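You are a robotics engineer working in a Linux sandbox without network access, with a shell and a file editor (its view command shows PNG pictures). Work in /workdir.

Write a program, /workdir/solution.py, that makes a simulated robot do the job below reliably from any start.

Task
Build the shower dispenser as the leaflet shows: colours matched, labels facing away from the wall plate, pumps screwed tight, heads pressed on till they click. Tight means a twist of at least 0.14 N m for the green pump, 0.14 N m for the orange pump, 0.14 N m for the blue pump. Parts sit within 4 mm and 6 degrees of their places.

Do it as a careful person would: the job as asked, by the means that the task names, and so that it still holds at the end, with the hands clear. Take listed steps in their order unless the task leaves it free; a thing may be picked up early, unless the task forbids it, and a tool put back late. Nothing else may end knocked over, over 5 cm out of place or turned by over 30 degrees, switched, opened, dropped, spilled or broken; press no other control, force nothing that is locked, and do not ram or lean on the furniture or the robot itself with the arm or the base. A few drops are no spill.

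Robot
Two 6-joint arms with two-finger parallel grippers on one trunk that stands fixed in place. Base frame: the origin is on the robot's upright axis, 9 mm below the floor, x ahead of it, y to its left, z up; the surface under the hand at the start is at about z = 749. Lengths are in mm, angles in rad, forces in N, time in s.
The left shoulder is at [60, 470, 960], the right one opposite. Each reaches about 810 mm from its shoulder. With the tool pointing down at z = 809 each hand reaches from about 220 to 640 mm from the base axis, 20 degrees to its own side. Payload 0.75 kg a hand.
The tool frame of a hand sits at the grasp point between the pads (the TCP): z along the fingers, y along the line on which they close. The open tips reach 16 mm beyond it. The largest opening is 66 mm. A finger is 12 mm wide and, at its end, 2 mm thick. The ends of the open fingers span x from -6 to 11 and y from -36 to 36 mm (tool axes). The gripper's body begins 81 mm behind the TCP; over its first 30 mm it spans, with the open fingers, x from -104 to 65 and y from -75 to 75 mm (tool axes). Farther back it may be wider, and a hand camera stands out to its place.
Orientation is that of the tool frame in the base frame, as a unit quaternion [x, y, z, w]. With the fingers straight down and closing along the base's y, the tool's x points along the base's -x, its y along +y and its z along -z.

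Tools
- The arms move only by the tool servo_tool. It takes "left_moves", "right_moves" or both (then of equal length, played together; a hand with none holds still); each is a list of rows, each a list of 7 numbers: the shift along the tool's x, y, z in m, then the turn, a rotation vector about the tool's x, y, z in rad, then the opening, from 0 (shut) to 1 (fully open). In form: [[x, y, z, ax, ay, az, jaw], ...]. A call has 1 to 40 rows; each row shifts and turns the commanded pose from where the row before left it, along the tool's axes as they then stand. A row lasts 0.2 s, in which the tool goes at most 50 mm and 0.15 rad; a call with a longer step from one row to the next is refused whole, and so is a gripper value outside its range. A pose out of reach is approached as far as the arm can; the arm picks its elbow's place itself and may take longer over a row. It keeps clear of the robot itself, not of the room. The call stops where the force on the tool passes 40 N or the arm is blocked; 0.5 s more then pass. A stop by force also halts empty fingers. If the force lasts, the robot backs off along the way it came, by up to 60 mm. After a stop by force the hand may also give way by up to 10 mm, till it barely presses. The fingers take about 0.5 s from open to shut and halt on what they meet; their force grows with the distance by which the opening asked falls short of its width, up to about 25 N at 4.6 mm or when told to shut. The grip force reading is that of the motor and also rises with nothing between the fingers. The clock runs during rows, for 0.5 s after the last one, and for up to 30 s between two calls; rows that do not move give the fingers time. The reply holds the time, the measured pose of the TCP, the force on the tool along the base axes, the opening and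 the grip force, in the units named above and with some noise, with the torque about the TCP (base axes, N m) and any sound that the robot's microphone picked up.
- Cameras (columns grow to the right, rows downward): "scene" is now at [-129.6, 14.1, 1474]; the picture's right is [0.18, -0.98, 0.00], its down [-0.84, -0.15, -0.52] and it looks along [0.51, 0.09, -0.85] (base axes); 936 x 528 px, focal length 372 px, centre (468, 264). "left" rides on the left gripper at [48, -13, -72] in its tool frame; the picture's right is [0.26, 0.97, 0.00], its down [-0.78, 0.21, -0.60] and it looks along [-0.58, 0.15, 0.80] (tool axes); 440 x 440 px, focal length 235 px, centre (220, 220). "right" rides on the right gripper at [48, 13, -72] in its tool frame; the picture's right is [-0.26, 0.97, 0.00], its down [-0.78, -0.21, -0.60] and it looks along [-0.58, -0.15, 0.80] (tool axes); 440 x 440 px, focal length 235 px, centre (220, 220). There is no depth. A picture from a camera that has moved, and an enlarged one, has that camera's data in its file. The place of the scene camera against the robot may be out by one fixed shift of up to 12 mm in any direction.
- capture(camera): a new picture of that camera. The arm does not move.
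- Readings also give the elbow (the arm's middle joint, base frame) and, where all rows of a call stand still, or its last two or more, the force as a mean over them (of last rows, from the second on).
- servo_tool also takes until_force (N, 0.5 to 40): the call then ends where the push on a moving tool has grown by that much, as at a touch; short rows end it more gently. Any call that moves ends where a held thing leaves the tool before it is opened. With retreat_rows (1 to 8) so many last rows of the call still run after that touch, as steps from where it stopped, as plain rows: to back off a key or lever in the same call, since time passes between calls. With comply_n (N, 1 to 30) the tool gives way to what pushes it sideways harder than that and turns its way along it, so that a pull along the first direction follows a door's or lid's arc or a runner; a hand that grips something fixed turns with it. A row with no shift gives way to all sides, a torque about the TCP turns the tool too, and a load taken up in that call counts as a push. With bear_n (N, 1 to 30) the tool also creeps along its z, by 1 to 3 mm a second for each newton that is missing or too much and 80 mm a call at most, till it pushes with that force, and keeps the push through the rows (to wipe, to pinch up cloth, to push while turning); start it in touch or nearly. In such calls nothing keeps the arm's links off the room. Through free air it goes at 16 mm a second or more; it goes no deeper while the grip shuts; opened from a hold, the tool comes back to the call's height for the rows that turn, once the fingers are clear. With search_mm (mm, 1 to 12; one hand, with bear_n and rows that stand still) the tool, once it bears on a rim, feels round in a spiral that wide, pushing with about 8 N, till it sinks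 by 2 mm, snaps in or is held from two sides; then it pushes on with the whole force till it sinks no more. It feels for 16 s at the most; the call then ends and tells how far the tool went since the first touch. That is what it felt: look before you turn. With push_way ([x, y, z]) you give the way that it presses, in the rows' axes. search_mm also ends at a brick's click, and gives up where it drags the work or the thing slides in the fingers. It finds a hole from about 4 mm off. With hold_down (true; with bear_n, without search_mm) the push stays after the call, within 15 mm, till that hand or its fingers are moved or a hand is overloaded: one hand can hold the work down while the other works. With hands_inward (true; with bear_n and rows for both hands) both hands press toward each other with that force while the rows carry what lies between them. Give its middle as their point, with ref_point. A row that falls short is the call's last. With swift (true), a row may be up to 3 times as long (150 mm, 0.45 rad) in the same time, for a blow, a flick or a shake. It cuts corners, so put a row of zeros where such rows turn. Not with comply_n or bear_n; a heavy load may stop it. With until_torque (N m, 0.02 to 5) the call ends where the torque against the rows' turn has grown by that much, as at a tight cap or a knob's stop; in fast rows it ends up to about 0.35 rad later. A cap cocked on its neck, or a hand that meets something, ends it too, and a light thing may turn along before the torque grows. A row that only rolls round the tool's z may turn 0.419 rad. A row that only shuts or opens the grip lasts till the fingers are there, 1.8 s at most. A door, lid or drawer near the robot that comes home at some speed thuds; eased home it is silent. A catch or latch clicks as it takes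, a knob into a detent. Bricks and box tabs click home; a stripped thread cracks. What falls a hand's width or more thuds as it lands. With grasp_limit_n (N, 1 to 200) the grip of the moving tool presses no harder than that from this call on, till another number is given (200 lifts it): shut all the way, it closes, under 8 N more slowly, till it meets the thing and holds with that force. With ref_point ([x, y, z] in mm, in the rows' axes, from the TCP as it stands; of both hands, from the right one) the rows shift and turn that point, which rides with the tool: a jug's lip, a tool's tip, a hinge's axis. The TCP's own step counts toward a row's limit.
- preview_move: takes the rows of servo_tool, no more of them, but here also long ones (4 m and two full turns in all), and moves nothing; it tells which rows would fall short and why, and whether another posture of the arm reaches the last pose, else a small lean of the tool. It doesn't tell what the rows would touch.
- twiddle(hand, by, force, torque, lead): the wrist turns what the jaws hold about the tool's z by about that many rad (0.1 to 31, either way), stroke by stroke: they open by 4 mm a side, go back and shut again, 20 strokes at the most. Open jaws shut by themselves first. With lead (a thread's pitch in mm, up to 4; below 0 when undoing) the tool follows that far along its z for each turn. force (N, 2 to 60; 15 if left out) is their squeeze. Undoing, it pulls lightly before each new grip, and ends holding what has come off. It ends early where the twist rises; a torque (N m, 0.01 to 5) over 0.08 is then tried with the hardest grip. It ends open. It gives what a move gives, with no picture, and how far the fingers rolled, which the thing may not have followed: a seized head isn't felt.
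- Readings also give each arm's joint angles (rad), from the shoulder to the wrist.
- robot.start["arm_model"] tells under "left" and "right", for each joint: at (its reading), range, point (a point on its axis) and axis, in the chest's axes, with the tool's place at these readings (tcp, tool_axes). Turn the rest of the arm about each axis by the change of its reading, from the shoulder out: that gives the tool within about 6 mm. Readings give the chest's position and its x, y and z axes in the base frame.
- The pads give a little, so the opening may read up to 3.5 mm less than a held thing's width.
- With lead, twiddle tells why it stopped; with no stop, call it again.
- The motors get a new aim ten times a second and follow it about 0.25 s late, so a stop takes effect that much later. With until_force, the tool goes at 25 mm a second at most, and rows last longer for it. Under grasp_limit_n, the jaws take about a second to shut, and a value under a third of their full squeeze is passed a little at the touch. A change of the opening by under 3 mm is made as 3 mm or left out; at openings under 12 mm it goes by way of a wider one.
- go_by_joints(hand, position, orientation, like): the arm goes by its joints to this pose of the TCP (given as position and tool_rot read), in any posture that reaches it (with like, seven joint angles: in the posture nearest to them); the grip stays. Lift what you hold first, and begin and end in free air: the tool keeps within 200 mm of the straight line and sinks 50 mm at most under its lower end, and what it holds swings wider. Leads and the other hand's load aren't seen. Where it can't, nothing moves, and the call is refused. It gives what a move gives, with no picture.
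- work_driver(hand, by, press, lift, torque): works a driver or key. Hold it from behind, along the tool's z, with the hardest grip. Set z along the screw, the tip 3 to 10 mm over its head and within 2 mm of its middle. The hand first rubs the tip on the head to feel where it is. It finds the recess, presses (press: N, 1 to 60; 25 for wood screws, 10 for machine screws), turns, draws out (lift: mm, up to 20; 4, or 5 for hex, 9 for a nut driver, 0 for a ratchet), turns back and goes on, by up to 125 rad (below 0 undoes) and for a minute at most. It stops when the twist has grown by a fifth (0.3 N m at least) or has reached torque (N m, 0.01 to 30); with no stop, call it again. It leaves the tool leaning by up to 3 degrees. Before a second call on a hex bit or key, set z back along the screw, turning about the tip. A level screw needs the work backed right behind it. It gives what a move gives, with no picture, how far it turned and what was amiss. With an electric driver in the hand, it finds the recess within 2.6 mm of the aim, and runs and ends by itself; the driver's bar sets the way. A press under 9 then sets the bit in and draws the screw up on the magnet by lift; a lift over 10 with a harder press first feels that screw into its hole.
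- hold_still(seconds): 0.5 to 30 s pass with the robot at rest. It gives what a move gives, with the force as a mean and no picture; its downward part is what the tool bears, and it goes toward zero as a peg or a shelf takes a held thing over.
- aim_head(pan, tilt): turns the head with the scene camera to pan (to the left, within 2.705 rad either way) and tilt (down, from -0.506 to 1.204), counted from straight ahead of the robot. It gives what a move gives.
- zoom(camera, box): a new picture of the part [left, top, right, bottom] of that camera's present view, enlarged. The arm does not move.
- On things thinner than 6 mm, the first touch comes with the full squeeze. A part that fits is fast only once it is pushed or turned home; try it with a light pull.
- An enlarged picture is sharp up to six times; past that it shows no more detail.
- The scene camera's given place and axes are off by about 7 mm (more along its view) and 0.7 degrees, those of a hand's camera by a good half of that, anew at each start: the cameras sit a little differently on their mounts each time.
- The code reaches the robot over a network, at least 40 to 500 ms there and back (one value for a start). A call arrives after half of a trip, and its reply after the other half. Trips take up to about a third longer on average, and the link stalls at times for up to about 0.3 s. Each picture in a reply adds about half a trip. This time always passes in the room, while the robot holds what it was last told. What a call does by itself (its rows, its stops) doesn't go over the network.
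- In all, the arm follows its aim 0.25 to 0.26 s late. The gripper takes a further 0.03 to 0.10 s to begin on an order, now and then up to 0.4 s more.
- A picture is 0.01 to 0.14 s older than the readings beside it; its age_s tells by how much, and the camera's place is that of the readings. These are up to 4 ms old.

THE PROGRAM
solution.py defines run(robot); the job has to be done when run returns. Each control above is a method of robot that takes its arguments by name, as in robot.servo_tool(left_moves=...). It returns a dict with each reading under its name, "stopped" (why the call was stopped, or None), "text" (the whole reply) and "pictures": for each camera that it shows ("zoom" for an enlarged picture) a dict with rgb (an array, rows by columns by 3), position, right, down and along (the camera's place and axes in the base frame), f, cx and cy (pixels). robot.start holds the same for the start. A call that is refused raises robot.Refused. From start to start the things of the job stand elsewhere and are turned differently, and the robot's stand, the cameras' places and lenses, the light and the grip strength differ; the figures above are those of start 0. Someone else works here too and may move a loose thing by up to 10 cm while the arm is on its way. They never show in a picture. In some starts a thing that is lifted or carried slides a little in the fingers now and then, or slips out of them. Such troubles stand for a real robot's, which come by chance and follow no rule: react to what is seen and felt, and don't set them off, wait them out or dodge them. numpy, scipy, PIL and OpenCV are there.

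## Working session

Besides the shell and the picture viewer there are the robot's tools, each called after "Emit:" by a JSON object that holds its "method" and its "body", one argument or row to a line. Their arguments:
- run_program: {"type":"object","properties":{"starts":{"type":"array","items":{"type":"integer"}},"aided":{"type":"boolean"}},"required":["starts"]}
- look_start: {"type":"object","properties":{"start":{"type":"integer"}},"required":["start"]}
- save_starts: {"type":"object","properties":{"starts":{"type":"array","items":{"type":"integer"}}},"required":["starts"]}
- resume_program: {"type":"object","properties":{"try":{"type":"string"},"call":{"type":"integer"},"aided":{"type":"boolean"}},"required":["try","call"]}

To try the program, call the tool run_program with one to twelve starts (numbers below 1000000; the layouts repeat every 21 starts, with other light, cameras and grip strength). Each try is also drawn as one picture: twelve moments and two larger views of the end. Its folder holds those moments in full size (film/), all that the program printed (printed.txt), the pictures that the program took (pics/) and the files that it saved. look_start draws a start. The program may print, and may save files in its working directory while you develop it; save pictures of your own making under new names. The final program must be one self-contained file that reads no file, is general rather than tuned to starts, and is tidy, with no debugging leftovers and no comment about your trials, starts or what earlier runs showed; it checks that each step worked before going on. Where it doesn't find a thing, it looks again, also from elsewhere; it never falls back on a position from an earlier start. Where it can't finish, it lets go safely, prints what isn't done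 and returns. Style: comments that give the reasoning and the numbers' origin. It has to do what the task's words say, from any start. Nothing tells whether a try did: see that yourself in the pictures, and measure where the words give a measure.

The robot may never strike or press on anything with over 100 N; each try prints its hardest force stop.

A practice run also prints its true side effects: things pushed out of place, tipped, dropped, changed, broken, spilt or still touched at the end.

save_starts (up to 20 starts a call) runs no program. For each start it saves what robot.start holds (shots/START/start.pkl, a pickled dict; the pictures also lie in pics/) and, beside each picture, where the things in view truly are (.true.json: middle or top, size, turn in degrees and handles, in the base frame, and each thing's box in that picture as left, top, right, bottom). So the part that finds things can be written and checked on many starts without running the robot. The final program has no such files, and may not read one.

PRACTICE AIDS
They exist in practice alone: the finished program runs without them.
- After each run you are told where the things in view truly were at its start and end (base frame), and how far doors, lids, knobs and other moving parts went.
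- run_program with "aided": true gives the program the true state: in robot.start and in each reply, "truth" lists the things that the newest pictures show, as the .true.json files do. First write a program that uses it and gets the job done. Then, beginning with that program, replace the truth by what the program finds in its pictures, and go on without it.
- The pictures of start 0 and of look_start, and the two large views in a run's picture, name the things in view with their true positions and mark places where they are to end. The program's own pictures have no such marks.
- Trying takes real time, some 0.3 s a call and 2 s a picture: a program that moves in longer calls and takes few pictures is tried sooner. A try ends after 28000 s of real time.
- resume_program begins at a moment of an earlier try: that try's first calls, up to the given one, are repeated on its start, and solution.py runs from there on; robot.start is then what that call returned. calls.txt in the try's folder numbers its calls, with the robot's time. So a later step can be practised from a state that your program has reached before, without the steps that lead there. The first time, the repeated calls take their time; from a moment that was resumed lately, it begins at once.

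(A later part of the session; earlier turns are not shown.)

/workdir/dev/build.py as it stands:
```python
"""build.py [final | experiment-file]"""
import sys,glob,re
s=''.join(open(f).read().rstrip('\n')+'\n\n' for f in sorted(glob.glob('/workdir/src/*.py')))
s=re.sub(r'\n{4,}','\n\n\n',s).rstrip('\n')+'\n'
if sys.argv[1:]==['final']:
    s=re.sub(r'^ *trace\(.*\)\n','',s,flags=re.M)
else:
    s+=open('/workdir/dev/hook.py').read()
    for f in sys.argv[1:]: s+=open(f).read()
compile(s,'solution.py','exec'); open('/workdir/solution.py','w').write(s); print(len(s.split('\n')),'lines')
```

Emit:
{"method": "run_program", "body": {
  "starts": [116,117,118,119,120,121,122,123,124,126]
}}

```text
start 116: the program ran to its end; ended at 1479 s after 807 calls; force stops 0; side effects: none; picture: runs/075_start116/film.png
truly, at the start (base frame, mm): dispenser bracket middle [462.0, 3.0, 772.0], turned 166.0 degrees; shampoo bottle middle [575.0, 156.0, 809.0], turned 62.0 degrees; green collar middle [449.0, 405.0, 741.0], turned -26.0 degrees; conditioner bottle middle [620.0, 275.0, 809.0], turned -9.0 degrees; orange collar middle [450.0, 280.0, 741.0], turned -116.0 degrees; body wash bottle middle [397.0, 189.0, 809.0], turned -67.0 degrees; blue collar middle [342.0, 282.0, 741.0], turned -44.0 degrees; neck plate middle [276.0, 30.0, 745.0], turned -96.0 degrees; green pump middle [553.0, -484.0, 748.0], turned -141.0 degrees; green pump head middle [418.0, -479.0, 746.0], turned 164.0 degrees; orange pump middle [391.0, -222.0, 748.0], turned 139.0 degrees; orange pump head middle [444.0, -229.0, 746.0], turned -86.0 degrees; blue pump middle [358.0, -229.0, 748.0], turned 118.0 degrees; blue pump head middle [567.0, -134.0, 746.0], turned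 18.0 degrees
truly, at the end (base frame, mm): dispenser bracket middle [373.0, 106.0, 772.0], turned 43.0 degrees; shampoo bottle middle [319.0, 53.0, 813.0], turned 43.0 degrees; green collar middle [320.0, 53.0, 864.0], turned 34.0 degrees; conditioner bottle middle [374.0, 104.0, 813.0], turned 43.0 degrees; orange collar middle [373.0, 104.0, 864.0], turned 43.0 degrees; body wash bottle middle [428.0, 156.0, 813.0], turned 43.0 degrees; blue collar middle [429.0, 156.0, 864.0], turned -146.0 degrees; neck plate middle [374.0, 105.0, 852.0], turned -137.0 degrees; green pump middle [319.0, 53.0, 834.0], turned -62.0 degrees; green pump head middle [327.0, 45.0, 909.0], turned 42.0 degrees; orange pump middle [374.0, 104.0, 834.0], turned 148.0 degrees; orange pump head middle [382.0, 96.0, 909.0], turned 45.0 degrees; blue pump middle [428.0, 156.0, 834.0], turned -86.0 degrees; blue pump head middle [436.0, 148.0, 909.0], turned 43.0 degrees
The dispenser is built.

start 117: the program ran to its end; ended at 1516 s after 849 calls; force stops 0; side effects: none; picture: runs/075_start117/film.png
truly, at the start (base frame, mm): dispenser bracket middle [394.0, -108.0, 776.0], turned 67.0 degrees; shampoo bottle middle [391.0, 265.0, 813.0], turned -160.0 degrees; green collar middle [272.0, -9.0, 745.0], turned -71.0 degrees; conditioner bottle middle [517.0, 200.0, 813.0], turned 155.0 degrees; orange collar middle [601.0, 355.0, 745.0], turned -54.0 degrees; body wash bottle middle [431.0, 358.0, 813.0], turned 133.0 degrees; blue collar middle [632.0, 267.0, 745.0], turned 5.0 degrees; neck plate middle [555.0, -110.0, 749.0], turned 82.0 degrees; green pump middle [516.0, -198.0, 759.0], turned 169.0 degrees; green pump head middle [574.0, -412.0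, 750.0], turned 117.0 degrees; orange pump middle [316.0, -469.0, 752.0], turned 144.0 degrees; orange pump head middle [284.0, -128.0, 750.0], turned -87.0 degrees; blue pump middle [271.0, -178.0, 752.0], turned -179.0 degrees; blue pump head middle [264.0, -217.0, 749.0], turned 139.0 degrees
truly, at the end (base frame, mm): dispenser bracket middle [418.0, 112.0, 776.0], turned 44.0 degrees; shampoo bottle middle [366.0, 59.0, 817.0], turned 43.0 degrees; green collar middle [366.0, 59.0, 868.0], turned -117.0 degrees; conditioner bottle middle [420.0, 111.0, 817.0], turned 43.0 degrees; orange collar middle [420.0, 111.0, 868.0], turned -77.0 degrees; body wash bottle middle [473.0, 163.0, 817.0], turned 43.0 degrees; blue collar middle [474.0, 163.0, 868.0], turned -16.0 degrees; neck plate middle [419.0, 111.0, 856.0], turned 44.0 degrees; green pump middle [366.0, 59.0, 838.0], turned -85.0 degrees; green pump head middle [374.0, 51.0, 913.0], turned 45.0 degrees; orange pump middle [420.0, 111.0, 838.0], turned -120.0 degrees; orange pump head middle [428.0, 102.0, 913.0], turned 44.0 degrees; blue pump middle [473.0, 163.0, 838.0], turned 85.0 degrees; blue pump head middle [481.0, 155.0, 913.0], turned 44.0 degrees
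Trying to put the orange collar on: the orange collar has moved
The dispenser is built.

start 118: the program ran to its end; ended at 1406 s after 828 calls; force stops 0; side effects: none; picture: runs/075_start118/film.png
truly, at the start (base frame, mm): dispenser bracket middle [552.0, -339.0, 769.0], turned -96.0 degrees; shampoo bottle middle [597.0, -40.0, 807.0], turned 37.0 degrees; green collar middle [481.0, -92.0, 739.0], turned -70.0 degrees; conditioner bottle middle [371.0, 232.0, 807.0], turned 115.0 degrees; orange collar middle [614.0, 55.0, 739.0], turned -22.0 degrees; body wash bottle middle [699.0, 185.0, 807.0], turned -17.0 degrees; blue collar middle [522.0, 362.0, 739.0], turned 71.0 degrees; neck plate middle [388.0, -39.0, 742.0], turned -95.0 degrees; green pump middle [303.0, -410.0, 746.0], turned -66.0 degrees; green pump head middle [265.0, -400.0, 743.0], turned -152.0 degrees; orange pump middle [383.0, -256.0, 746.0], turned -68.0 degrees; orange pump head middle [651.0, -455.0, 743.0], turned -126.0 degrees; blue pump middle [280.0, -309.0, 746.0], turned 19.0 degrees; blue pump head middle [278.0, -246.0, 743.0], turned 157.0 degrees
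truly, at the end (base frame, mm): dispenser bracket middle [356.0, -118.0, 769.0], turned -76.0 degrees; shampoo bottle middle [337.0, -45.0, 811.0], turned -76.0 degrees; green collar middle [337.0, -45.0, 862.0], turned -50.0 degrees; conditioner bottle middle [355.0, -118.0, 811.0], turned -77.0 degrees; orange collar middle [355.0, -119.0, 862.0], turned -79.0 degrees; body wash bottle middle [373.0, -191.0, 811.0], turned -77.0 degrees; blue collar middle [372.0, -191.0, 862.0], turned 102.0 degrees; neck plate middle [355.0, -118.0, 849.0], turned -76.0 degrees; green pump middle [337.0, -45.0, 831.0], turned -112.0 degrees; green pump head middle [325.0, -48.0, 907.0], turned -76.0 degrees; orange pump middle [355.0, -118.0, 831.0], turned -75.0 degrees; orange pump head middle [344.0, -121.0, 907.0], turned -74.0 degrees; blue pump middle [373.0, -191.0, 831.0], turned 173.0 degrees; blue pump head middle [362.0, -194.0, 907.0], turned -75.0 degrees
Trying to put the blue collar on: the blue collar has moved
The dispenser is built.

start 119: the program ran to its end; ended at 1695 s after 953 calls; force stops 0; side effects: none; picture: runs/075_start119/film.png
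truly, at the start (base frame, mm): dispenser bracket middle [549.0, -133.0, 767.0], turned -80.0 degrees; shampoo bottle middle [712.0, 101.0, 805.0], turned -23.0 degrees; green collar middle [534.0, 96.0, 737.0], turned -74.0 degrees; conditioner bottle middle [599.0, 262.0, 805.0], turned -12.0 degrees; orange collar middle [421.0, 27.0, 737.0], turned -21.0 degrees; body wash bottle middle [632.0, -78.0, 805.0], turned -135.0 degrees; blue collar middle [306.0, 160.0, 737.0], turned -61.0 degrees; neck plate middle [396.0, -140.0, 740.0], turned -78.0 degrees; green pump middle [672.0, -182.0, 744.0], turned -83.0 degrees; green pump head middle [588.0, -318.0, 741.0], turned -153.0 degrees; orange pump middle [382.0, -196.0, 765.0], turned -144.0 degrees; orange pump head middle [479.0, -391.0, 741.0], turned 14.0 degrees; blue pump middle [479.0, -189.0, 755.0], turned 15.0 degrees; blue pump head middle [436.0, -293.0, 741.0], turned 49.0 degrees
truly, at the end (base frame, mm): dispenser bracket middle [387.0, -178.0, 767.0], turned 89.0 degrees; shampoo bottle middle [387.0, -253.0, 809.0], turned 88.0 degrees; green collar middle [387.0, -252.0, 860.0], turned -50.0 degrees; conditioner bottle middle [389.0, -177.0, 809.0], turned 89.0 degrees; orange collar middle [389.0, -177.0, 860.0], turned 113.0 degrees; body wash bottle middle [391.0, -102.0, 809.0], turned 89.0 degrees; blue collar middle [392.0, -102.0, 860.0], turned 120.0 degrees; neck plate middle [389.0, -177.0, 847.0], turned 88.0 degrees; green pump middle [387.0, -253.0, 829.0], turned -89.0 degrees; green pump head middle [399.0, -253.0, 905.0], turned 91.0 degrees; orange pump middle [389.0, -177.0, 829.0], turned 137.0 degrees; orange pump head middle [400.0, -178.0, 905.0], turned 89.0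 degrees; blue pump middle [391.0, -102.0, 829.0], turned 167.0 degrees; blue pump head middle [403.0, -102.0, 905.0], turned 89.0 degrees
Trying to stand the bracket within reach: no grasp takes the bracket to its place
Trying to put the blue collar on: the blue collar has turned too far in the fingers
The dispenser is built.

start 120: the program ran to its end; ended at 1649 s after 865 calls; force stops 0; side effects: none; picture: runs/075_start120/film.png
truly, at the start (base frame, mm): dispenser bracket middle [482.0, 63.0, 779.0], turned 85.0 degrees; shampoo bottle middle [377.0, 192.0, 816.0], turned -12.0 degrees; green collar middle [586.0, 175.0, 748.0], turned 76.0 degrees; conditioner bottle middle [517.0, 290.0, 816.0], turned -49.0 degrees; orange collar middle [597.0, 45.0, 748.0], turned 45.0 degrees; body wash bottle middle [413.0, 374.0, 816.0], turned 135.0 degrees; blue collar middle [601.0, 284.0, 748.0], turned -140.0 degrees; neck plate middle [343.0, 21.0, 752.0], turned 66.0 degrees; green pump middle [382.0, -494.0, 755.0], turned 171.0 degrees; green pump head middle [461.0, -231.0, 753.0], turned 14.0 degrees; orange pump middle [457.0, -455.0, 755.0], turned -128.0 degrees; orange pump head middle [647.0, -458.0, 753.0], turned 100.0 degrees; blue pump middle [460.0, -267.0, 755.0], turned -148.0 degrees; blue pump head middle [696.0, -339.0, 753.0], turned 13.0 degrees
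truly, at the end (base frame, mm): dispenser bracket middle [343.0, 112.0, 779.0], turned 91.0 degrees; shampoo bottle middle [345.0, 37.0, 820.0], turned 90.0 degrees; green collar middle [344.0, 37.0, 871.0], turned -15.0 degrees; conditioner bottle middle [345.0, 112.0, 820.0], turned 90.0 degrees; orange collar middle [344.0, 113.0, 871.0], turned 124.0 degrees; body wash bottle middle [344.0, 188.0, 820.0], turned 89.0 degrees; blue collar middle [344.0, 188.0, 871.0], turned 87.0 degrees; neck plate middle [345.0, 113.0, 859.0], turned 90.0 degrees; green pump middle [345.0, 37.0, 841.0], turned -86.0 degrees; green pump head middle [356.0, 37.0, 916.0], turned 89.0 degrees; orange pump middle [345.0, 112.0, 841.0], turned -112.0 degrees; orange pump head middle [357.0, 112.0, 916.0], turned 91.0 degrees; blue pump middle [344.0, 188.0, 841.0], turned 30.0 degrees; blue pump head middle [356.0, 188.0, 916.0], turned 90.0 degrees
The dispenser is built.

start 121: the program ran to its end; ended at 1513 s after 879 calls; force stops 0; side effects: none; picture: runs/075_start121/film.png
truly, at the start (base frame, mm): dispenser bracket middle [576.0, -27.0, 782.0], turned -91.0 degrees; shampoo bottle middle [625.0, 304.0, 819.0], turned 147.0 degrees; green collar middle [312.0, 368.0, 751.0], turned -86.0 degrees; conditioner bottle middle [432.0, 460.0, 819.0], turned 134.0 degrees; orange collar middle [555.0, 367.0, 751.0], turned 93.0 degrees; body wash bottle middle [315.0, 505.0, 819.0], turned 156.0 degrees; blue collar middle [312.0, 286.0, 751.0], turned -70.0 degrees; neck plate middle [457.0, 182.0, 755.0], turned -28.0 degrees; green pump middle [675.0, -310.0, 759.0], turned 44.0 degrees; green pump head middle [599.0, -397.0, 756.0], turned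 -104.0 degrees; orange pump middle [360.0, -90.0, 759.0], turned 129.0 degrees; orange pump head middle [491.0, -91.0, 756.0], turned 0.0 degrees; blue pump middle [681.0, -378.0, 759.0], turned -53.0 degrees; blue pump head middle [412.0, -72.0, 756.0], turned 179.0 degrees
truly, at the end (base frame, mm): dispenser bracket middle [442.0, -322.0, 782.0], turned 104.0 degrees; shampoo bottle middle [462.0, -395.0, 823.0], turned 102.0 degrees; green collar middle [462.0, -394.0, 874.0], turned -23.0 degrees; conditioner bottle middle [443.0, -321.0, 823.0], turned 102.0 degrees; orange collar middle [444.0, -321.0, 874.0], turned 3.0 degrees; body wash bottle middle [426.0, -249.0, 823.0], turned 102.0 degrees; blue collar middle [426.0, -248.0, 874.0], turned -1.0 degrees; neck plate middle [444.0, -322.0, 862.0], turned 104.0 degrees; green pump middle [462.0, -395.0, 844.0], turned -152.0 degrees; green pump head middle [473.0, -392.0, 920.0], turned 104.0 degrees; orange pump middle [443.0, -321.0, 844.0], turned -161.0 degrees; orange pump head middle [454.0, -318.0, 920.0], turned 105.0 degrees; blue pump middle [426.0, -249.0, 844.0], turned 60.0 degrees; blue pump head middle [437.0, -246.0, 919.0], turned 103.0 degrees
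Trying to stand the bracket within reach: the fingers missed the bracket
The dispenser is built.

start 122: the program ran to its end; ended at 1348 s after 822 calls; force stops 0; side effects: none; picture: runs/075_start122/film.png
truly, at the start (base frame, mm): dispenser bracket middle [523.0, -156.0, 773.0], turned -103.0 degrees; shampoo bottle middle [551.0, 264.0, 811.0], turned 175.0 degrees; green collar middle [419.0, 224.0, 743.0], turned 150.0 degrees; conditioner bottle middle [657.0, 280.0, 811.0], turned 162.0 degrees; orange collar middle [429.0, 136.0, 743.0], turned -19.0 degrees; body wash bottle middle [725.0, 108.0, 811.0], turned 159.0 degrees; blue collar middle [544.0, 153.0, 743.0], turned 87.0 degrees; neck plate middle [437.0, -70.0, 746.0], turned 92.0 degrees; green pump middle [298.0, -358.0, 750.0], turned 174.0 degrees; orange pump middle [619.0, -84.0, 750.0], turned 59.0 degrees; orange pump head middle [309.0, -530.0, 747.0], turned 44.0 degrees; blue pump middle [305.0, -216.0, 750.0], turned 172.0 degrees; blue pump head middle [621.0, -299.0, 747.0], turned -3.0 degrees
truly, at the end (base frame, mm): dispenser bracket middle [429.0, -275.0, 773.0], turned 74.0 degrees; shampoo bottle middle [410.0, -347.0, 815.0], turned 73.0 degrees; green collar middle [409.0, -346.0, 866.0], turned 75.0 degrees; conditioner bottle middle [430.0, -274.0, 815.0], turned 74.0 degrees; orange collar middle [430.0, -275.0, 866.0], turned 38.0 degrees; body wash bottle middle [451.0, -202.0, 815.0], turned 73.0 degrees; blue collar middle [451.0, -202.0, 866.0], turned 55.0 degrees; neck plate middle [430.0, -274.0, 853.0], turned -106.0 degrees; green pump middle [410.0, -347.0, 835.0], turned -76.0 degrees; green pump head middle [421.0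, -350.0, 911.0], turned 74.0 degrees; orange pump middle [430.0, -274.0, 835.0], turned 98.0 degrees; orange pump head middle [441.0, -278.0, 911.0], turned 74.0 degrees; blue pump middle [451.0, -202.0, 835.0], turned 135.0 degrees; blue pump head middle [462.0, -205.0, 911.0], turned 75.0 degrees
Trying to put the green bottle in: the green bottle has slipped
The dispenser is built.

start 123: the program ran to its end; ended at 1475 s after 882 calls; force stops 0; side effects: none; picture: runs/075_start123/film.png
truly, at the start (base frame, mm): dispenser bracket middle [423.0, -58.0, 769.0], turned -107.0 degrees; shampoo bottle middle [329.0, 83.0, 806.0], turned -73.0 degrees; green collar middle [595.0, -18.0, 738.0], turned -96.0 degrees; conditioner bottle middle [628.0, 296.0, 806.0], turned 107.0 degrees; orange collar middle [591.0, 62.0, 738.0], turned 20.0 degrees; body wash bottle middle [433.0, 145.0, 806.0], turned 163.0 degrees; blue collar middle [526.0, 143.0, 738.0], turned -122.0 degrees; neck plate middle [307.0, -107.0, 742.0], turned -96.0 degrees; green pump middle [458.0, -574.0, 745.0], turned 141.0 degrees; green pump head middle [354.0, -275.0, 743.0], turned 78.0 degrees; orange pump middle [475.0, -119.0, 746.0], turned -131.0 degrees; orange pump head middle [287.0, -273.0, 743.0], turned 95.0 degrees; blue pump middle [499.0, -200.0, 746.0], turned 17.0 degrees; blue pump head middle [481.0, -387.0, 743.0], turned -112.0 degrees
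truly, at the end (base frame, mm): dispenser bracket middle [444.0, 306.0, 769.0], turned 150.0 degrees; shampoo bottle middle [510.0, 270.0, 810.0], turned 150.0 degrees; green collar middle [509.0, 271.0, 861.0], turned -4.0 degrees; conditioner bottle middle [445.0, 308.0, 810.0], turned 149.0 degrees; orange collar middle [444.0, 308.0, 861.0], turned 150.0 degrees; body wash bottle middle [380.0, 345.0, 810.0], turned 148.0 degrees; blue collar middle [380.0, 346.0, 861.0], turned 123.0 degrees; neck plate middle [444.0, 308.0, 849.0], turned 150.0 degrees; green pump middle [510.0, 270.0, 831.0], turned 149.0 degrees; green pump head middle [516.0, 280.0, 906.0], turned 149.0 degrees; orange pump middle [445.0, 308.0, 831.0], turned 63.0 degrees; orange pump head middle [451.0, 318.0, 906.0], turned 150.0 degrees; blue pump middle [380.0, 345.0, 831.0], turned 97.0 degrees; blue pump head middle [386.0, 355.0, 906.0], turned 150.0 degrees
Trying to press the orange head on: the orange head has moved
The dispenser is built.

start 124: the program ran to its end; ended at 1536 s after 875 calls; force stops 0; side effects: none; picture: runs/075_start124/film.png
truly, at the start (base frame, mm): dispenser bracket middle [432.0, -99.0, 778.0], turned 69.0 degrees; shampoo bottle middle [647.0, -60.0, 816.0], turned -80.0 degrees; green collar middle [617.0, 122.0, 748.0], turned 127.0 degrees; conditioner bottle middle [525.0, 181.0, 816.0], turned 13.0 degrees; orange collar middle [516.0, 101.0, 748.0], turned 140.0 degrees; body wash bottle middle [610.0, -183.0, 816.0], turned 162.0 degrees; blue collar middle [461.0, 446.0, 748.0], turned -161.0 degrees; neck plate middle [336.0, 113.0, 751.0], turned 75.0 degrees; green pump middle [278.0, -92.0, 755.0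], turned 74.0 degrees; green pump head middle [607.0, -290.0, 752.0], turned -41.0 degrees; orange pump middle [280.0, -200.0, 755.0], turned -121.0 degrees; orange pump head middle [261.0, -370.0, 752.0], turned 17.0 degrees; blue pump middle [379.0, -308.0, 755.0], turned -127.0 degrees; blue pump head middle [507.0, -344.0, 752.0], turned -44.0 degrees
truly, at the end (base frame, mm): dispenser bracket middle [364.0, 115.0, 778.0], turned -109.0 degrees; shampoo bottle middle [386.0, 187.0, 820.0], turned -110.0 degrees; green collar middle [385.0, 186.0, 871.0], turned 47.0 degrees; conditioner bottle middle [362.0, 116.0, 820.0], turned -109.0 degrees; orange collar middle [362.0, 115.0, 871.0], turned 67.0 degrees; body wash bottle middle [338.0, 45.0, 820.0], turned -108.0 degrees; blue collar middle [338.0, 44.0, 871.0], turned 20.0 degrees; neck plate middle [362.0, 116.0, 858.0], turned 71.0 degrees; green pump middle [386.0, 187.0, 840.0], turned 114.0 degrees; green pump head middle [375.0, 191.0, 916.0], turned -110.0 degrees; orange pump middle [362.0, 116.0, 840.0], turned -121.0 degrees; orange pump head middle [351.0, 119.0, 916.0], turned -109.0 degrees; blue pump middle [338.0, 45.0, 840.0], turned -46.0 degrees; blue pump head middle [327.0, 49.0, 916.0], turned -108.0 degrees
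Trying to press the orange head on: the orange head does not sit right
The dispenser is built.

start 126: the program ran to its end; ended at 1616 s after 931 calls; force stops 0; side effects: none; picture: runs/075_start126/film.png
truly, at the start (base frame, mm): dispenser bracket middle [515.0, -7.0, 771.0], turned -80.0 degrees; shampoo bottle middle [685.0, 141.0, 809.0], turned 9.0 degrees; green collar middle [552.0, 234.0, 741.0], turned -119.0 degrees; conditioner bottle middle [571.0, 320.0, 809.0], turned 148.0 degrees; orange collar middle [597.0, 469.0, 741.0], turned 156.0 degrees; body wash bottle middle [668.0, 48.0, 809.0], turned -71.0 degrees; blue collar middle [669.0, 235.0, 741.0], turned -38.0 degrees; neck plate middle [371.0, 111.0, 744.0], turned -93.0 degrees; green pump middle [314.0, -308.0, 748.0], turned -169.0 degrees; green pump head middle [418.0, -371.0, 745.0], turned -121.0 degrees; orange pump middle [412.0, -75.0, 748.0], turned -7.0 degrees; orange pump head middle [374.0, -294.0, 745.0], turned 128.0 degrees; blue pump middle [526.0, -221.0, 748.0], turned 177.0 degrees; blue pump head middle [354.0, -144.0, 745.0], turned 150.0 degrees
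truly, at the end (base frame, mm): dispenser bracket middle [385.0, 156.0, 771.0], turned -90.0 degrees; shampoo bottle middle [384.0, 232.0, 813.0], turned -90.0 degrees; green collar middle [384.0, 232.0, 864.0], turned 123.0 degrees; conditioner bottle middle [384.0, 156.0, 813.0], turned -90.0 degrees; orange collar middle [385.0, 156.0, 864.0], turned -18.0 degrees; body wash bottle middle [384.0, 81.0, 813.0], turned -90.0 degrees; blue collar middle [385.0, 81.0, 864.0], turned -69.0 degrees; neck plate middle [385.0, 156.0, 851.0], turned -90.0 degrees; green pump middle [384.0, 232.0, 833.0], turned 66.0 degrees; green pump head middle [372.0, 233.0, 909.0], turned -92.0 degrees; orange pump middle [384.0, 156.0, 833.0], turned -178.0 degrees; orange pump head middle [372.0, 156.0, 909.0], turned -90.0 degrees; blue pump middle [384.0, 81.0, 833.0], turned -139.0 degrees; blue pump head middle [373.0, 81.0, 909.0], turned -89.0 degrees
Trying to put the blue collar on: the blue collar has moved
Trying to press the orange head on: the orange head does not go in
The dispenser is built.
```

```bash
cd /workdir && ls && python3 dev/build.py && wc -l solution.py && ls runs | tail -5 && df -h . | tail -1
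```

```text
dev
layouts.py
pics
runs
shots
solution.py
src
src_v1
src_v2
src_v3
src_v4
src_v5
src_v6
src_v7
src_v8
src_v9
start0
2842 lines
2841 solution.py
075_start121
075_start122
075_start123
075_start124
075_start126
/dev/vda        252G   23G   59G  28% /
```

Emit:
{"method": "run_program", "body": {
  "starts": [127,128,129,130,131,132,133,134,135,136]
}}

```text
start 127: the program ran to its end; ended at 1507 s after 885 calls; force stops 0; side effects: none; picture: runs/076_start127/film.png
truly, at the start (base frame, mm): dispenser bracket middle [586.0, -101.0, 769.0], turned 116.0 degrees; shampoo bottle middle [567.0, 359.0, 806.0], turned -20.0 degrees; green collar middle [632.0, 240.0, 738.0], turned -168.0 degrees; conditioner bottle middle [548.0, 80.0, 806.0], turned 163.0 degrees; orange collar middle [400.0, 301.0, 738.0], turned -175.0 degrees; body wash bottle middle [451.0, 124.0, 806.0], turned -92.0 degrees; blue collar middle [309.0, 330.0, 738.0], turned 23.0 degrees; neck plate middle [304.0, 81.0, 742.0], turned -86.0 degrees; green pump middle [375.0, -308.0, 745.0], turned 152.0 degrees; green pump head middle [465.0, -212.0, 743.0], turned -39.0 degrees; orange pump middle [365.0, -185.0, 746.0], turned -89.0 degrees; orange pump head middle [455.0, -275.0, 743.0], turned 73.0 degrees; blue pump middle [330.0, -367.0, 745.0], turned 133.0 degrees; blue pump head middle [406.0, -26.0, 743.0], turned 151.0 degrees
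truly, at the end (base frame, mm): dispenser bracket middle [338.0, 122.0, 769.0], turned 88.0 degrees; shampoo bottle middle [337.0, 47.0, 810.0], turned 87.0 degrees; green collar middle [337.0, 47.0, 861.0], turned 123.0 degrees; conditioner bottle middle [340.0, 122.0, 810.0], turned 89.0 degrees; orange collar middle [340.0, 122.0, 861.0], turned 178.0 degrees; body wash bottle middle [342.0, 196.0, 810.0], turned 88.0 degrees; blue collar middle [343.0, 196.0, 861.0], turned -104.0 degrees; neck plate middle [339.0, 122.0, 849.0], turned 88.0 degrees; green pump middle [337.0, 47.0, 831.0], turned -60.0 degrees; green pump head middle [349.0, 46.0, 906.0], turned 88.0 degrees; orange pump middle [340.0, 122.0, 831.0], turned 55.0 degrees; orange pump head middle [352.0, 122.0, 906.0], turned 90.0 degrees; blue pump middle [342.0, 196.0, 831.0], turned 79.0 degrees; blue pump head middle [354.0, 195.0, 906.0], turned 89.0 degrees
Trying to stand the bracket within reach: the plate has moved
Trying to press the blue head on: the blue head does not go in
The dispenser is built.

start 128: the program ran to its end; ended at 590 s after 317 calls; force stops 0; side effects: none; picture: runs/076_start128/film.png
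truly, at the start (base frame, mm): dispenser bracket middle [583.0, 32.0, 772.0], turned -101.0 degrees; shampoo bottle middle [419.0, 307.0, 809.0], turned -10.0 degrees; green collar middle [247.0, 452.0, 741.0], turned 160.0 degrees; conditioner bottle middle [541.0, 396.0, 809.0], turned 35.0 degrees; orange collar middle [322.0, 119.0, 741.0], turned 164.0 degrees; body wash bottle middle [585.0, 225.0, 809.0], turned 30.0 degrees; blue collar middle [481.0, 104.0, 741.0], turned -23.0 degrees; neck plate middle [449.0, -84.0, 745.0], turned -108.0 degrees; green pump middle [395.0, -123.0, 756.0], turned 79.0 degrees; green pump head middle [424.0, 230.0, 746.0], turned 155.0 degrees; orange pump middle [398.0, -247.0, 749.0], turned 16.0 degrees; orange pump head middle [604.0, -178.0, 746.0], turned -12.0 degrees; blue pump middle [592.0, -312.0, 749.0], turned 97.0 degrees; blue pump head middle [402.0, -356.0, 746.0], turned 12.0 degrees
truly, at the end (base frame, mm): dispenser bracket middle [316.0, 116.0, 772.0], turned -90.0 degrees; shampoo bottle middle [315.0, 190.0, 813.0], turned -90.0 degrees; green collar middle [247.0, 452.0, 741.0], turned 160.0 degrees; conditioner bottle middle [652.0, 429.0, 763.0], turned -170.0 degrees; orange collar middle [506.0, 215.0, 741.0], turned -47.0 degrees; body wash bottle middle [504.0, -441.0, 809.0], turned 0.0 degrees; blue collar middle [481.0, 104.0, 741.0], turned -23.0 degrees; neck plate middle [425.0, 438.0, 745.0], turned -150.0 degrees; green pump middle [341.0, -402.0, 748.0], turned 20.0 degrees; green pump head middle [424.0, 230.0, 746.0], turned 155.0 degrees; orange pump middle [399.0, -251.0, 748.0], turned -51.0 degrees; orange pump head middle [642.0, -363.0, 746.0], turned -88.0 degrees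; blue pump middle [592.0, -312.0, 749.0], turned 97.0 degrees; blue pump head middle [402.0, -356.0, 746.0], turned 12.0 degrees
Trying to put the orange bottle in: the left arm was stopped: stopped in row 4 (left hand): the held thing left the tool; the commanded pose is now the measured one
Trying to put the orange bottle in: no grasp takes the orange bottle to its place
Trying to put the orange bottle in: no grasp takes the orange bottle to its place
Trying to put the orange bottle in: no grasp takes the orange bottle to its place
Trying to put the orange bottle in: no grasp takes the orange bottle to its place
Trying to put the orange bottle in: no grasp takes the orange bottle to its place
Trying to put the orange bottle in: no grasp takes the orange bottle to its place
Trying to put the orange bottle in: no grasp takes the orange bottle to its place
Trying to put the orange bottle in: no grasp takes the orange bottle to its place
Not done: put the orange bottle in, put the blue bottle in, put the neck plate on, put the green collar on, put the orange collar on, put the blue collar on, put the green pump in, put the orange pump in, put the blue pump in, screw the green pump tight, screw the orange pump tight, screw the blue pump tight, press the green head on, press the orange head on, press the blue head on

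start 129: the program ran to its end; ended at 1350 s after 728 calls; force stops 2, the hardest at 40 N; side effects: none; picture: runs/076_start129/film.png
truly, at the start (base frame, mm): dispenser bracket middle [416.0, 90.0, 776.0], turned -82.0 degrees; shampoo bottle middle [302.0, 292.0, 814.0], turned -64.0 degrees; green collar middle [220.0, 137.0, 746.0], turned 170.0 degrees; conditioner bottle middle [327.0, 478.0, 814.0], turned 151.0 degrees; orange collar middle [211.0, 297.0, 746.0], turned -116.0 degrees; body wash bottle middle [562.0, 160.0, 814.0], turned 51.0 degrees; blue collar middle [489.0, 379.0, 746.0], turned 140.0 degrees; neck plate middle [298.0, -2.0, 749.0], turned -104.0 degrees; green pump middle [462.0, -454.0, 753.0], turned 178.0 degrees; green pump head middle [375.0, -193.0, 750.0], turned -145.0 degrees; orange pump middle [242.0, -93.0, 753.0], turned 77.0 degrees; orange pump head middle [627.0, -61.0, 750.0], turned 90.0 degrees; blue pump middle [290.0, -104.0, 762.0], turned -151.0 degrees; blue pump head middle [399.0, -306.0, 750.0], turned -169.0 degrees
truly, at the end (base frame, mm): dispenser bracket middle [376.0, 125.0, 776.0], turned 60.0 degrees; shampoo bottle middle [351.0, 46.0, 834.0], turned 60.0 degrees; green collar middle [360.0, 36.0, 884.0], turned 59.0 degrees; conditioner bottle middle [385.0, 112.0, 841.0], turned 62.0 degrees; orange collar middle [395.0, 100.0, 891.0], turned 29.0 degrees; body wash bottle middle [419.0, 184.0, 820.0], turned 60.0 degrees; blue collar middle [431.0, 172.0, 900.0], turned 100.0 degrees; neck plate middle [392.0, 104.0, 879.0], turned 62.0 degrees; green pump middle [354.0, 42.0, 854.0], turned -43.0 degrees; green pump head middle [375.0, -193.0, 750.0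], turned -145.0 degrees; orange pump middle [390.0, 108.0, 861.0], turned 5.0 degrees; orange pump head middle [627.0, -61.0, 750.0], turned 90.0 degrees; blue pump middle [423.0, 181.0, 871.0], turned 88.0 degrees; blue pump head middle [399.0, -306.0, 750.0], turned -169.0 degrees
Trying to put the green collar on: the green collar has moved
Trying to screw the orange pump tight: the dispenser has turned along
Trying to screw the orange pump tight: the orange pump is not where it was
Trying to screw the orange pump tight: the orange pump is not where it was
Trying to screw the orange pump tight: the orange pump is not where it was
Trying to screw the orange pump tight: the orange pump is not where it was
Trying to screw the orange pump tight: the orange pump is not where it was
Trying to screw the orange pump tight: the orange pump is not where it was
Trying to screw the orange pump tight: the left arm was stopped: stopped in row 3 (left hand): the force on the tool passed its limit at 40 N (the readings are from after the stop); the commanded pose is now the measured one
Trying to screw the orange pump tight: the left arm was stopped: stopped in row 4 (left hand): the force on the tool passed its limit at 40 N (the readings are from after the stop); the commanded pose is now the measured one
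Not done: screw the orange pump tight, screw the blue pump tight, press the green head on, press the orange head on, press the blue head on

start 130: the program ran to its end; ended at 1672 s after 884 calls; force stops 0; side effects: none; picture: runs/076_start130/film.png
truly, at the start (base frame, mm): dispenser bracket middle [475.0, -60.0, 775.0], turned 1.0 degrees; shampoo bottle middle [317.0, 155.0, 813.0], turned -155.0 degrees; green collar middle [505.0, -179.0, 745.0], turned -7.0 degrees; conditioner bottle middle [406.0, 153.0, 813.0], turned 103.0 degrees; orange collar middle [566.0, 38.0, 745.0], turned -86.0 degrees; body wash bottle middle [372.0, 57.0, 813.0], turned -108.0 degrees; blue collar middle [493.0, 267.0, 745.0], turned 118.0 degrees; neck plate middle [367.0, -225.0, 748.0], turned -129.0 degrees; green pump middle [411.0, -592.0, 752.0], turned -169.0 degrees; green pump head middle [323.0, -520.0, 749.0], turned 158.0 degrees; orange pump middle [511.0, -194.0, 754.0], turned -27.0 degrees; orange pump head middle [566.0, -404.0, 749.0], turned 65.0 degrees; blue pump middle [320.0, -536.0, 761.0], turned -69.0 degrees; blue pump head middle [501.0, -245.0, 749.0], turned 112.0 degrees; dispenser leaflet middle [737.0, -159.0, 873.0], turned -88.0 degrees
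truly, at the end (base frame, mm): dispenser bracket middle [319.0, -143.0, 775.0], turned 74.0 degrees; shampoo bottle middle [300.0, -216.0, 817.0], turned 74.0 degrees; green collar middle [299.0, -216.0, 868.0], turned -143.0 degrees; conditioner bottle middle [321.0, -144.0, 817.0], turned 73.0 degrees; orange collar middle [321.0, -143.0, 868.0], turned -99.0 degrees; body wash bottle middle [341.0, -71.0, 817.0], turned 74.0 degrees; blue collar middle [341.0, -72.0, 868.0], turned 9.0 degrees; neck plate middle [320.0, -143.0, 855.0], turned 74.0 degrees; green pump middle [300.0, -216.0, 838.0], turned -39.0 degrees; green pump head middle [311.0, -219.0, 913.0], turned 75.0 degrees; orange pump middle [321.0, -144.0, 838.0], turned -22.0 degrees; orange pump head middle [332.0, -147.0, 913.0], turned 75.0 degrees; blue pump middle [341.0, -71.0, 838.0], turned -171.0 degrees; blue pump head middle [352.0, -74.0, 913.0], turned 75.0 degrees
Trying to stand the bracket within reach: the plate has left the fingers
Trying to stand the bracket within reach: the plate has left the fingers
Trying to stand the bracket within reach: the plate has left the fingers
The dispenser is built.

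start 131: the program ran to its end; ended at 1426 s after 780 calls; force stops 0; side effects: none; picture: runs/076_start131/film.png
truly, at the start (base frame, mm): dispenser bracket middle [457.0, 85.0, 785.0], turned 148.0 degrees; shampoo bottle middle [639.0, 84.0, 822.0], turned 141.0 degrees; green collar middle [655.0, 224.0, 754.0], turned -168.0 degrees; conditioner bottle middle [626.0, 427.0, 822.0], turned -14.0 degrees; orange collar middle [366.0, 409.0, 754.0], turned -38.0 degrees; body wash bottle middle [445.0, 524.0, 822.0], turned -153.0 degrees; blue collar middle [445.0, 265.0, 754.0], turned 55.0 degrees; neck plate middle [478.0, -165.0, 758.0], turned 10.0 degrees; green pump middle [596.0, -480.0, 761.0], turned 157.0 degrees; green pump head middle [474.0, -423.0, 759.0], turned 25.0 degrees; orange pump middle [440.0, -208.0, 768.0], turned -112.0 degrees; orange pump head middle [417.0, -57.0, 759.0], turned 97.0 degrees; blue pump middle [540.0, -444.0, 762.0], turned 126.0 degrees; blue pump head middle [612.0, -377.0, 759.0], turned 120.0 degrees
truly, at the end (base frame, mm): dispenser bracket middle [379.0, 181.0, 785.0], turned 104.0 degrees; shampoo bottle middle [399.0, 109.0, 826.0], turned 103.0 degrees; green collar middle [399.0, 109.0, 877.0], turned -141.0 degrees; conditioner bottle middle [380.0, 182.0, 826.0], turned 103.0 degrees; orange collar middle [380.0, 182.0, 877.0], turned -32.0 degrees; body wash bottle middle [363.0, 254.0, 826.0], turned 102.0 degrees; blue collar middle [362.0, 254.0, 877.0], turned 37.0 degrees; neck plate middle [380.0, 181.0, 865.0], turned -76.0 degrees; green pump middle [399.0, 109.0, 847.0], turned -84.0 degrees; green pump head middle [410.0, 112.0, 922.0], turned 104.0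 degrees; orange pump middle [380.0, 182.0, 847.0], turned -102.0 degrees; orange pump head middle [391.0, 185.0, 922.0], turned 105.0 degrees; blue pump middle [363.0, 254.0, 847.0], turned -22.0 degrees; blue pump head middle [374.0, 257.0, 922.0], turned 105.0 degrees
Trying to put the orange collar on: the fingers missed the orange collar
The dispenser is built.

start 132: the program ran to its end; ended at 1584 s after 781 calls; force stops 0; side effects: none; picture: runs/076_start132/film.png
truly, at the start (base frame, mm): dispenser bracket middle [432.0, -138.0, 778.0], turned 84.0 degrees; shampoo bottle middle [619.0, 394.0, 815.0], turned 81.0 degrees; green collar middle [396.0, 253.0, 747.0], turned -141.0 degrees; conditioner bottle middle [300.0, 318.0, 815.0], turned -113.0 degrees; orange collar middle [571.0, 150.0, 747.0], turned 139.0 degrees; body wash bottle middle [539.0, 53.0, 815.0], turned 176.0 degrees; blue collar middle [527.0, -74.0, 747.0], turned 174.0 degrees; neck plate middle [292.0, 74.0, 751.0], turned 85.0 degrees; green pump middle [344.0, -174.0, 754.0], turned 137.0 degrees; green pump head middle [385.0, -324.0, 752.0], turned 13.0 degrees; orange pump middle [459.0, -463.0, 754.0], turned -47.0 degrees; orange pump head middle [407.0, -461.0, 752.0], turned 91.0 degrees; blue pump middle [633.0, -337.0, 755.0], turned 157.0 degrees; blue pump head middle [383.0, 68.0, 752.0], turned 95.0 degrees
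truly, at the end (base frame, mm): dispenser bracket middle [362.0, -160.0, 778.0], turned 60.0 degrees; shampoo bottle middle [325.0, -226.0, 819.0], turned 59.0 degrees; green collar middle [325.0, -226.0, 870.0], turned -92.0 degrees; conditioner bottle middle [362.0, -162.0, 819.0], turned 60.0 degrees; orange collar middle [362.0, -161.0, 870.0], turned -44.0 degrees; body wash bottle middle [400.0, -96.0, 819.0], turned 59.0 degrees; blue collar middle [400.0, -96.0, 870.0], turned 173.0 degrees; neck plate middle [363.0, -162.0, 858.0], turned 60.0 degrees; green pump middle [325.0, -226.0, 840.0], turned -3.0 degrees; green pump head middle [335.0, -232.0, 915.0], turned 59.0 degrees; orange pump middle [362.0, -162.0, 840.0], turned -76.0 degrees; orange pump head middle [372.0, -167.0, 915.0], turned 61.0 degrees; blue pump middle [400.0, -96.0, 840.0], turned 135.0 degrees; blue pump head middle [410.0, -102.0, 915.0], turned 60.0 degrees
Trying to put the green collar on: the fingers missed the green collar
Trying to put the orange collar on: the orange collar has turned too far in the fingers
The dispenser is built.

start 133: the program ran to its end; ended at 1228 s after 721 calls; force stops 0; side effects: none; picture: runs/076_start133/film.png
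truly, at the start (base frame, mm): dispenser bracket middle [450.0, -45.0, 772.0], turned -89.0 degrees; shampoo bottle middle [508.0, 161.0, 809.0], turned -53.0 degrees; green collar middle [423.0, 128.0, 741.0], turned -14.0 degrees; conditioner bottle middle [483.0, 272.0, 809.0], turned 104.0 degrees; orange collar middle [612.0, 338.0, 741.0], turned 8.0 degrees; body wash bottle middle [584.0, -87.0, 809.0], turned -90.0 degrees; blue collar middle [354.0, 245.0, 741.0], turned 107.0 degrees; neck plate middle [308.0, 49.0, 745.0], turned 91.0 degrees; green pump middle [577.0, -371.0, 749.0], turned -133.0 degrees; green pump head middle [366.0, -341.0, 746.0], turned 45.0 degrees; orange pump middle [304.0, -384.0, 749.0], turned 1.0 degrees; orange pump head middle [260.0, -148.0, 746.0], turned 162.0 degrees; blue pump middle [266.0, -69.0, 748.0], turned -147.0 degrees; blue pump head middle [581.0, -198.0, 746.0], turned 14.0 degrees
truly, at the end (base frame, mm): dispenser bracket middle [389.0, -198.0, 772.0], turned 44.0 degrees; shampoo bottle middle [337.0, -252.0, 813.0], turned 43.0 degrees; green collar middle [337.0, -251.0, 864.0], turned 79.0 degrees; conditioner bottle middle [390.0, -200.0, 813.0], turned 43.0 degrees; orange collar middle [391.0, -199.0, 864.0], turned 11.0 degrees; body wash bottle middle [445.0, -148.0, 813.0], turned 43.0 degrees; blue collar middle [445.0, -147.0, 864.0], turned -25.0 degrees; neck plate middle [391.0, -199.0, 852.0], turned 44.0 degrees; green pump middle [337.0, -252.0, 834.0], turned -58.0 degrees; green pump head middle [345.0, -260.0, 909.0], turned 45.0 degrees; orange pump middle [390.0, -200.0, 834.0], turned 140.0 degrees; orange pump head middle [398.0, -208.0, 909.0], turned 44.0 degrees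; blue pump middle [445.0, -148.0, 834.0], turned 140.0 degrees; blue pump head middle [453.0, -156.0, 910.0], turned 44.0 degrees
The dispenser is built.

start 134: the program ran to its end; ended at 1402 s after 820 calls; force stops 0; side effects: none; picture: runs/076_start134/film.png
truly, at the start (base frame, mm): dispenser bracket middle [553.0, -83.0, 773.0], turned 104.0 degrees; shampoo bottle middle [593.0, 234.0, 811.0], turned -6.0 degrees; green collar middle [412.0, 137.0, 743.0], turned -20.0 degrees; conditioner bottle middle [341.0, 225.0, 811.0], turned -8.0 degrees; orange collar middle [418.0, 335.0, 743.0], turned -57.0 degrees; body wash bottle middle [558.0, 89.0, 811.0], turned -165.0 degrees; blue collar middle [646.0, 385.0, 743.0], turned -7.0 degrees; neck plate middle [333.0, -12.0, 746.0], turned 113.0 degrees; green pump middle [211.0, -450.0, 750.0], turned 0.0 degrees; green pump head middle [532.0, -278.0, 747.0], turned -99.0 degrees; orange pump middle [323.0, -258.0, 750.0], turned -125.0 degrees; orange pump head middle [390.0, -544.0, 747.0], turned -32.0 degrees; blue pump middle [385.0, -378.0, 750.0], turned -175.0 degrees; dispenser leaflet middle [794.0, -153.0, 871.0], turned -108.0 degrees
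truly, at the end (base frame, mm): dispenser bracket middle [362.0, -104.0, 773.0], turned 119.0 degrees; shampoo bottle middle [400.0, -168.0, 815.0], turned 117.0 degrees; green collar middle [400.0, -169.0, 866.0], turned 60.0 degrees; conditioner bottle middle [363.0, -103.0, 815.0], turned 119.0 degrees; orange collar middle [364.0, -103.0, 866.0], turned -29.0 degrees; body wash bottle middle [327.0, -37.0, 815.0], turned 118.0 degrees; blue collar middle [327.0, -38.0, 866.0], turned -59.0 degrees; neck plate middle [364.0, -104.0, 853.0], turned -61.0 degrees; green pump middle [400.0, -168.0, 835.0], turned -153.0 degrees; green pump head middle [410.0, -163.0, 911.0], turned 120.0 degrees; orange pump middle [363.0, -103.0, 835.0], turned 155.0 degrees; orange pump head middle [373.0, -97.0, 911.0], turned 120.0 degrees; blue pump middle [327.0, -37.0, 835.0], turned -73.0 degrees; blue pump head middle [337.0, -31.0, 911.0], turned 119.0 degrees
Trying to stand the bracket within reach: the plate has left the fingers
Trying to put the orange collar on: the orange collar has turned too far in the fingers
The dispenser is built.

start 135: the program ran to its end; ended at 1275 s after 760 calls; force stops 0; side effects: none; picture: runs/076_start135/film.png
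truly, at the start (base frame, mm): dispenser bracket middle [505.0, -20.0, 785.0], turned 180.0 degrees; shampoo bottle middle [561.0, 394.0, 822.0], turned 97.0 degrees; green collar middle [388.0, 54.0, 754.0], turned -160.0 degrees; conditioner bottle middle [333.0, 324.0, 822.0], turned 124.0 degrees; orange collar middle [606.0, 145.0, 754.0], turned -30.0 degrees; body wash bottle middle [519.0, 181.0, 822.0], turned -1.0 degrees; blue collar middle [556.0, 247.0, 754.0], turned 4.0 degrees; neck plate middle [287.0, 123.0, 758.0], turned 95.0 degrees; green pump middle [454.0, -568.0, 762.0], turned 29.0 degrees; green pump head middle [441.0, -213.0, 759.0], turned -25.0 degrees; orange pump middle [280.0, -170.0, 762.0], turned -156.0 degrees; orange pump head middle [311.0, -512.0, 759.0], turned -38.0 degrees; blue pump middle [304.0, -394.0, 761.0], turned 177.0 degrees; blue pump head middle [424.0, -418.0, 759.0], turned -16.0 degrees
truly, at the end (base frame, mm): dispenser bracket middle [349.0, -159.0, 785.0], turned 75.0 degrees; shampoo bottle middle [331.0, -232.0, 826.0], turned 74.0 degrees; green collar middle [331.0, -232.0, 877.0], turned -94.0 degrees; conditioner bottle middle [351.0, -160.0, 826.0], turned 74.0 degrees; orange collar middle [351.0, -160.0, 877.0], turned -85.0 degrees; body wash bottle middle [372.0, -87.0, 826.0], turned 73.0 degrees; blue collar middle [371.0, -87.0, 877.0], turned -89.0 degrees; neck plate middle [351.0, -160.0, 865.0], turned 74.0 degrees; green pump middle [331.0, -232.0, 847.0], turned 160.0 degrees; green pump head middle [342.0, -235.0, 923.0], turned 75.0 degrees; orange pump middle [351.0, -160.0, 847.0], turned 175.0 degrees; orange pump head middle [362.0, -163.0, 923.0], turned 75.0 degrees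; blue pump middle [372.0, -87.0, 847.0], turned -140.0 degrees; blue pump head middle [383.0, -90.0, 923.0], turned 75.0 degrees
The dispenser is built.

start 136: the program ran to its end; ended at 1881 s after 857 calls; force stops 0; side effects: none; picture: runs/076_start136/film.png
truly, at the start (base frame, mm): dispenser bracket middle [570.0, 42.0, 785.0], turned 95.0 degrees; shampoo bottle middle [449.0, 202.0, 822.0], turned -11.0 degrees; green collar middle [366.0, 356.0, 754.0], turned 167.0 degrees; conditioner bottle middle [398.0, 105.0, 822.0], turned 67.0 degrees; orange collar middle [623.0, 303.0, 754.0], turned -3.0 degrees; body wash bottle middle [477.0, -25.0, 822.0], turned 161.0 degrees; blue collar middle [494.0, 289.0, 754.0], turned 145.0 degrees; neck plate middle [377.0, -203.0, 758.0], turned -172.0 degrees; green pump middle [436.0, -360.0, 761.0], turned 162.0 degrees; green pump head middle [345.0, -316.0, 759.0], turned 145.0 degrees; orange pump middle [355.0, -491.0, 762.0], turned -81.0 degrees; orange pump head middle [471.0, -544.0, 759.0], turned -94.0 degrees; blue pump middle [639.0, -213.0, 761.0], turned 127.0 degrees; blue pump head middle [611.0, -353.0, 759.0], turned -174.0 degrees
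truly, at the end (base frame, mm): dispenser bracket middle [297.0, 106.0, 785.0], turned 90.0 degrees; shampoo bottle middle [299.0, 32.0, 826.0], turned 89.0 degrees; green collar middle [299.0, 32.0, 877.0], turned -116.0 degrees; conditioner bottle middle [299.0, 107.0, 826.0], turned 89.0 degrees; orange collar middle [299.0, 107.0, 877.0], turned 37.0 degrees; body wash bottle middle [300.0, 181.0, 826.0], turned 90.0 degrees; blue collar middle [300.0, 181.0, 877.0], turned -105.0 degrees; neck plate middle [299.0, 107.0, 865.0], turned 90.0 degrees; green pump middle [299.0, 32.0, 847.0], turned -57.0 degrees; green pump head middle [310.0, 32.0, 922.0], turned 91.0 degrees; orange pump middle [299.0, 107.0, 847.0], turned -123.0 degrees; orange pump head middle [311.0, 107.0, 922.0], turned 90.0 degrees; blue pump middle [300.0, 181.0, 847.0], turned -112.0 degrees; blue pump head middle [311.0, 181.0, 922.0], turned 90.0 degrees
Trying to put the green collar on: the green collar has moved
The dispenser is built.
```

View /workdir/runs/076_start129/film.png

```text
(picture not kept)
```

View /workdir/runs/076_start128/film.png

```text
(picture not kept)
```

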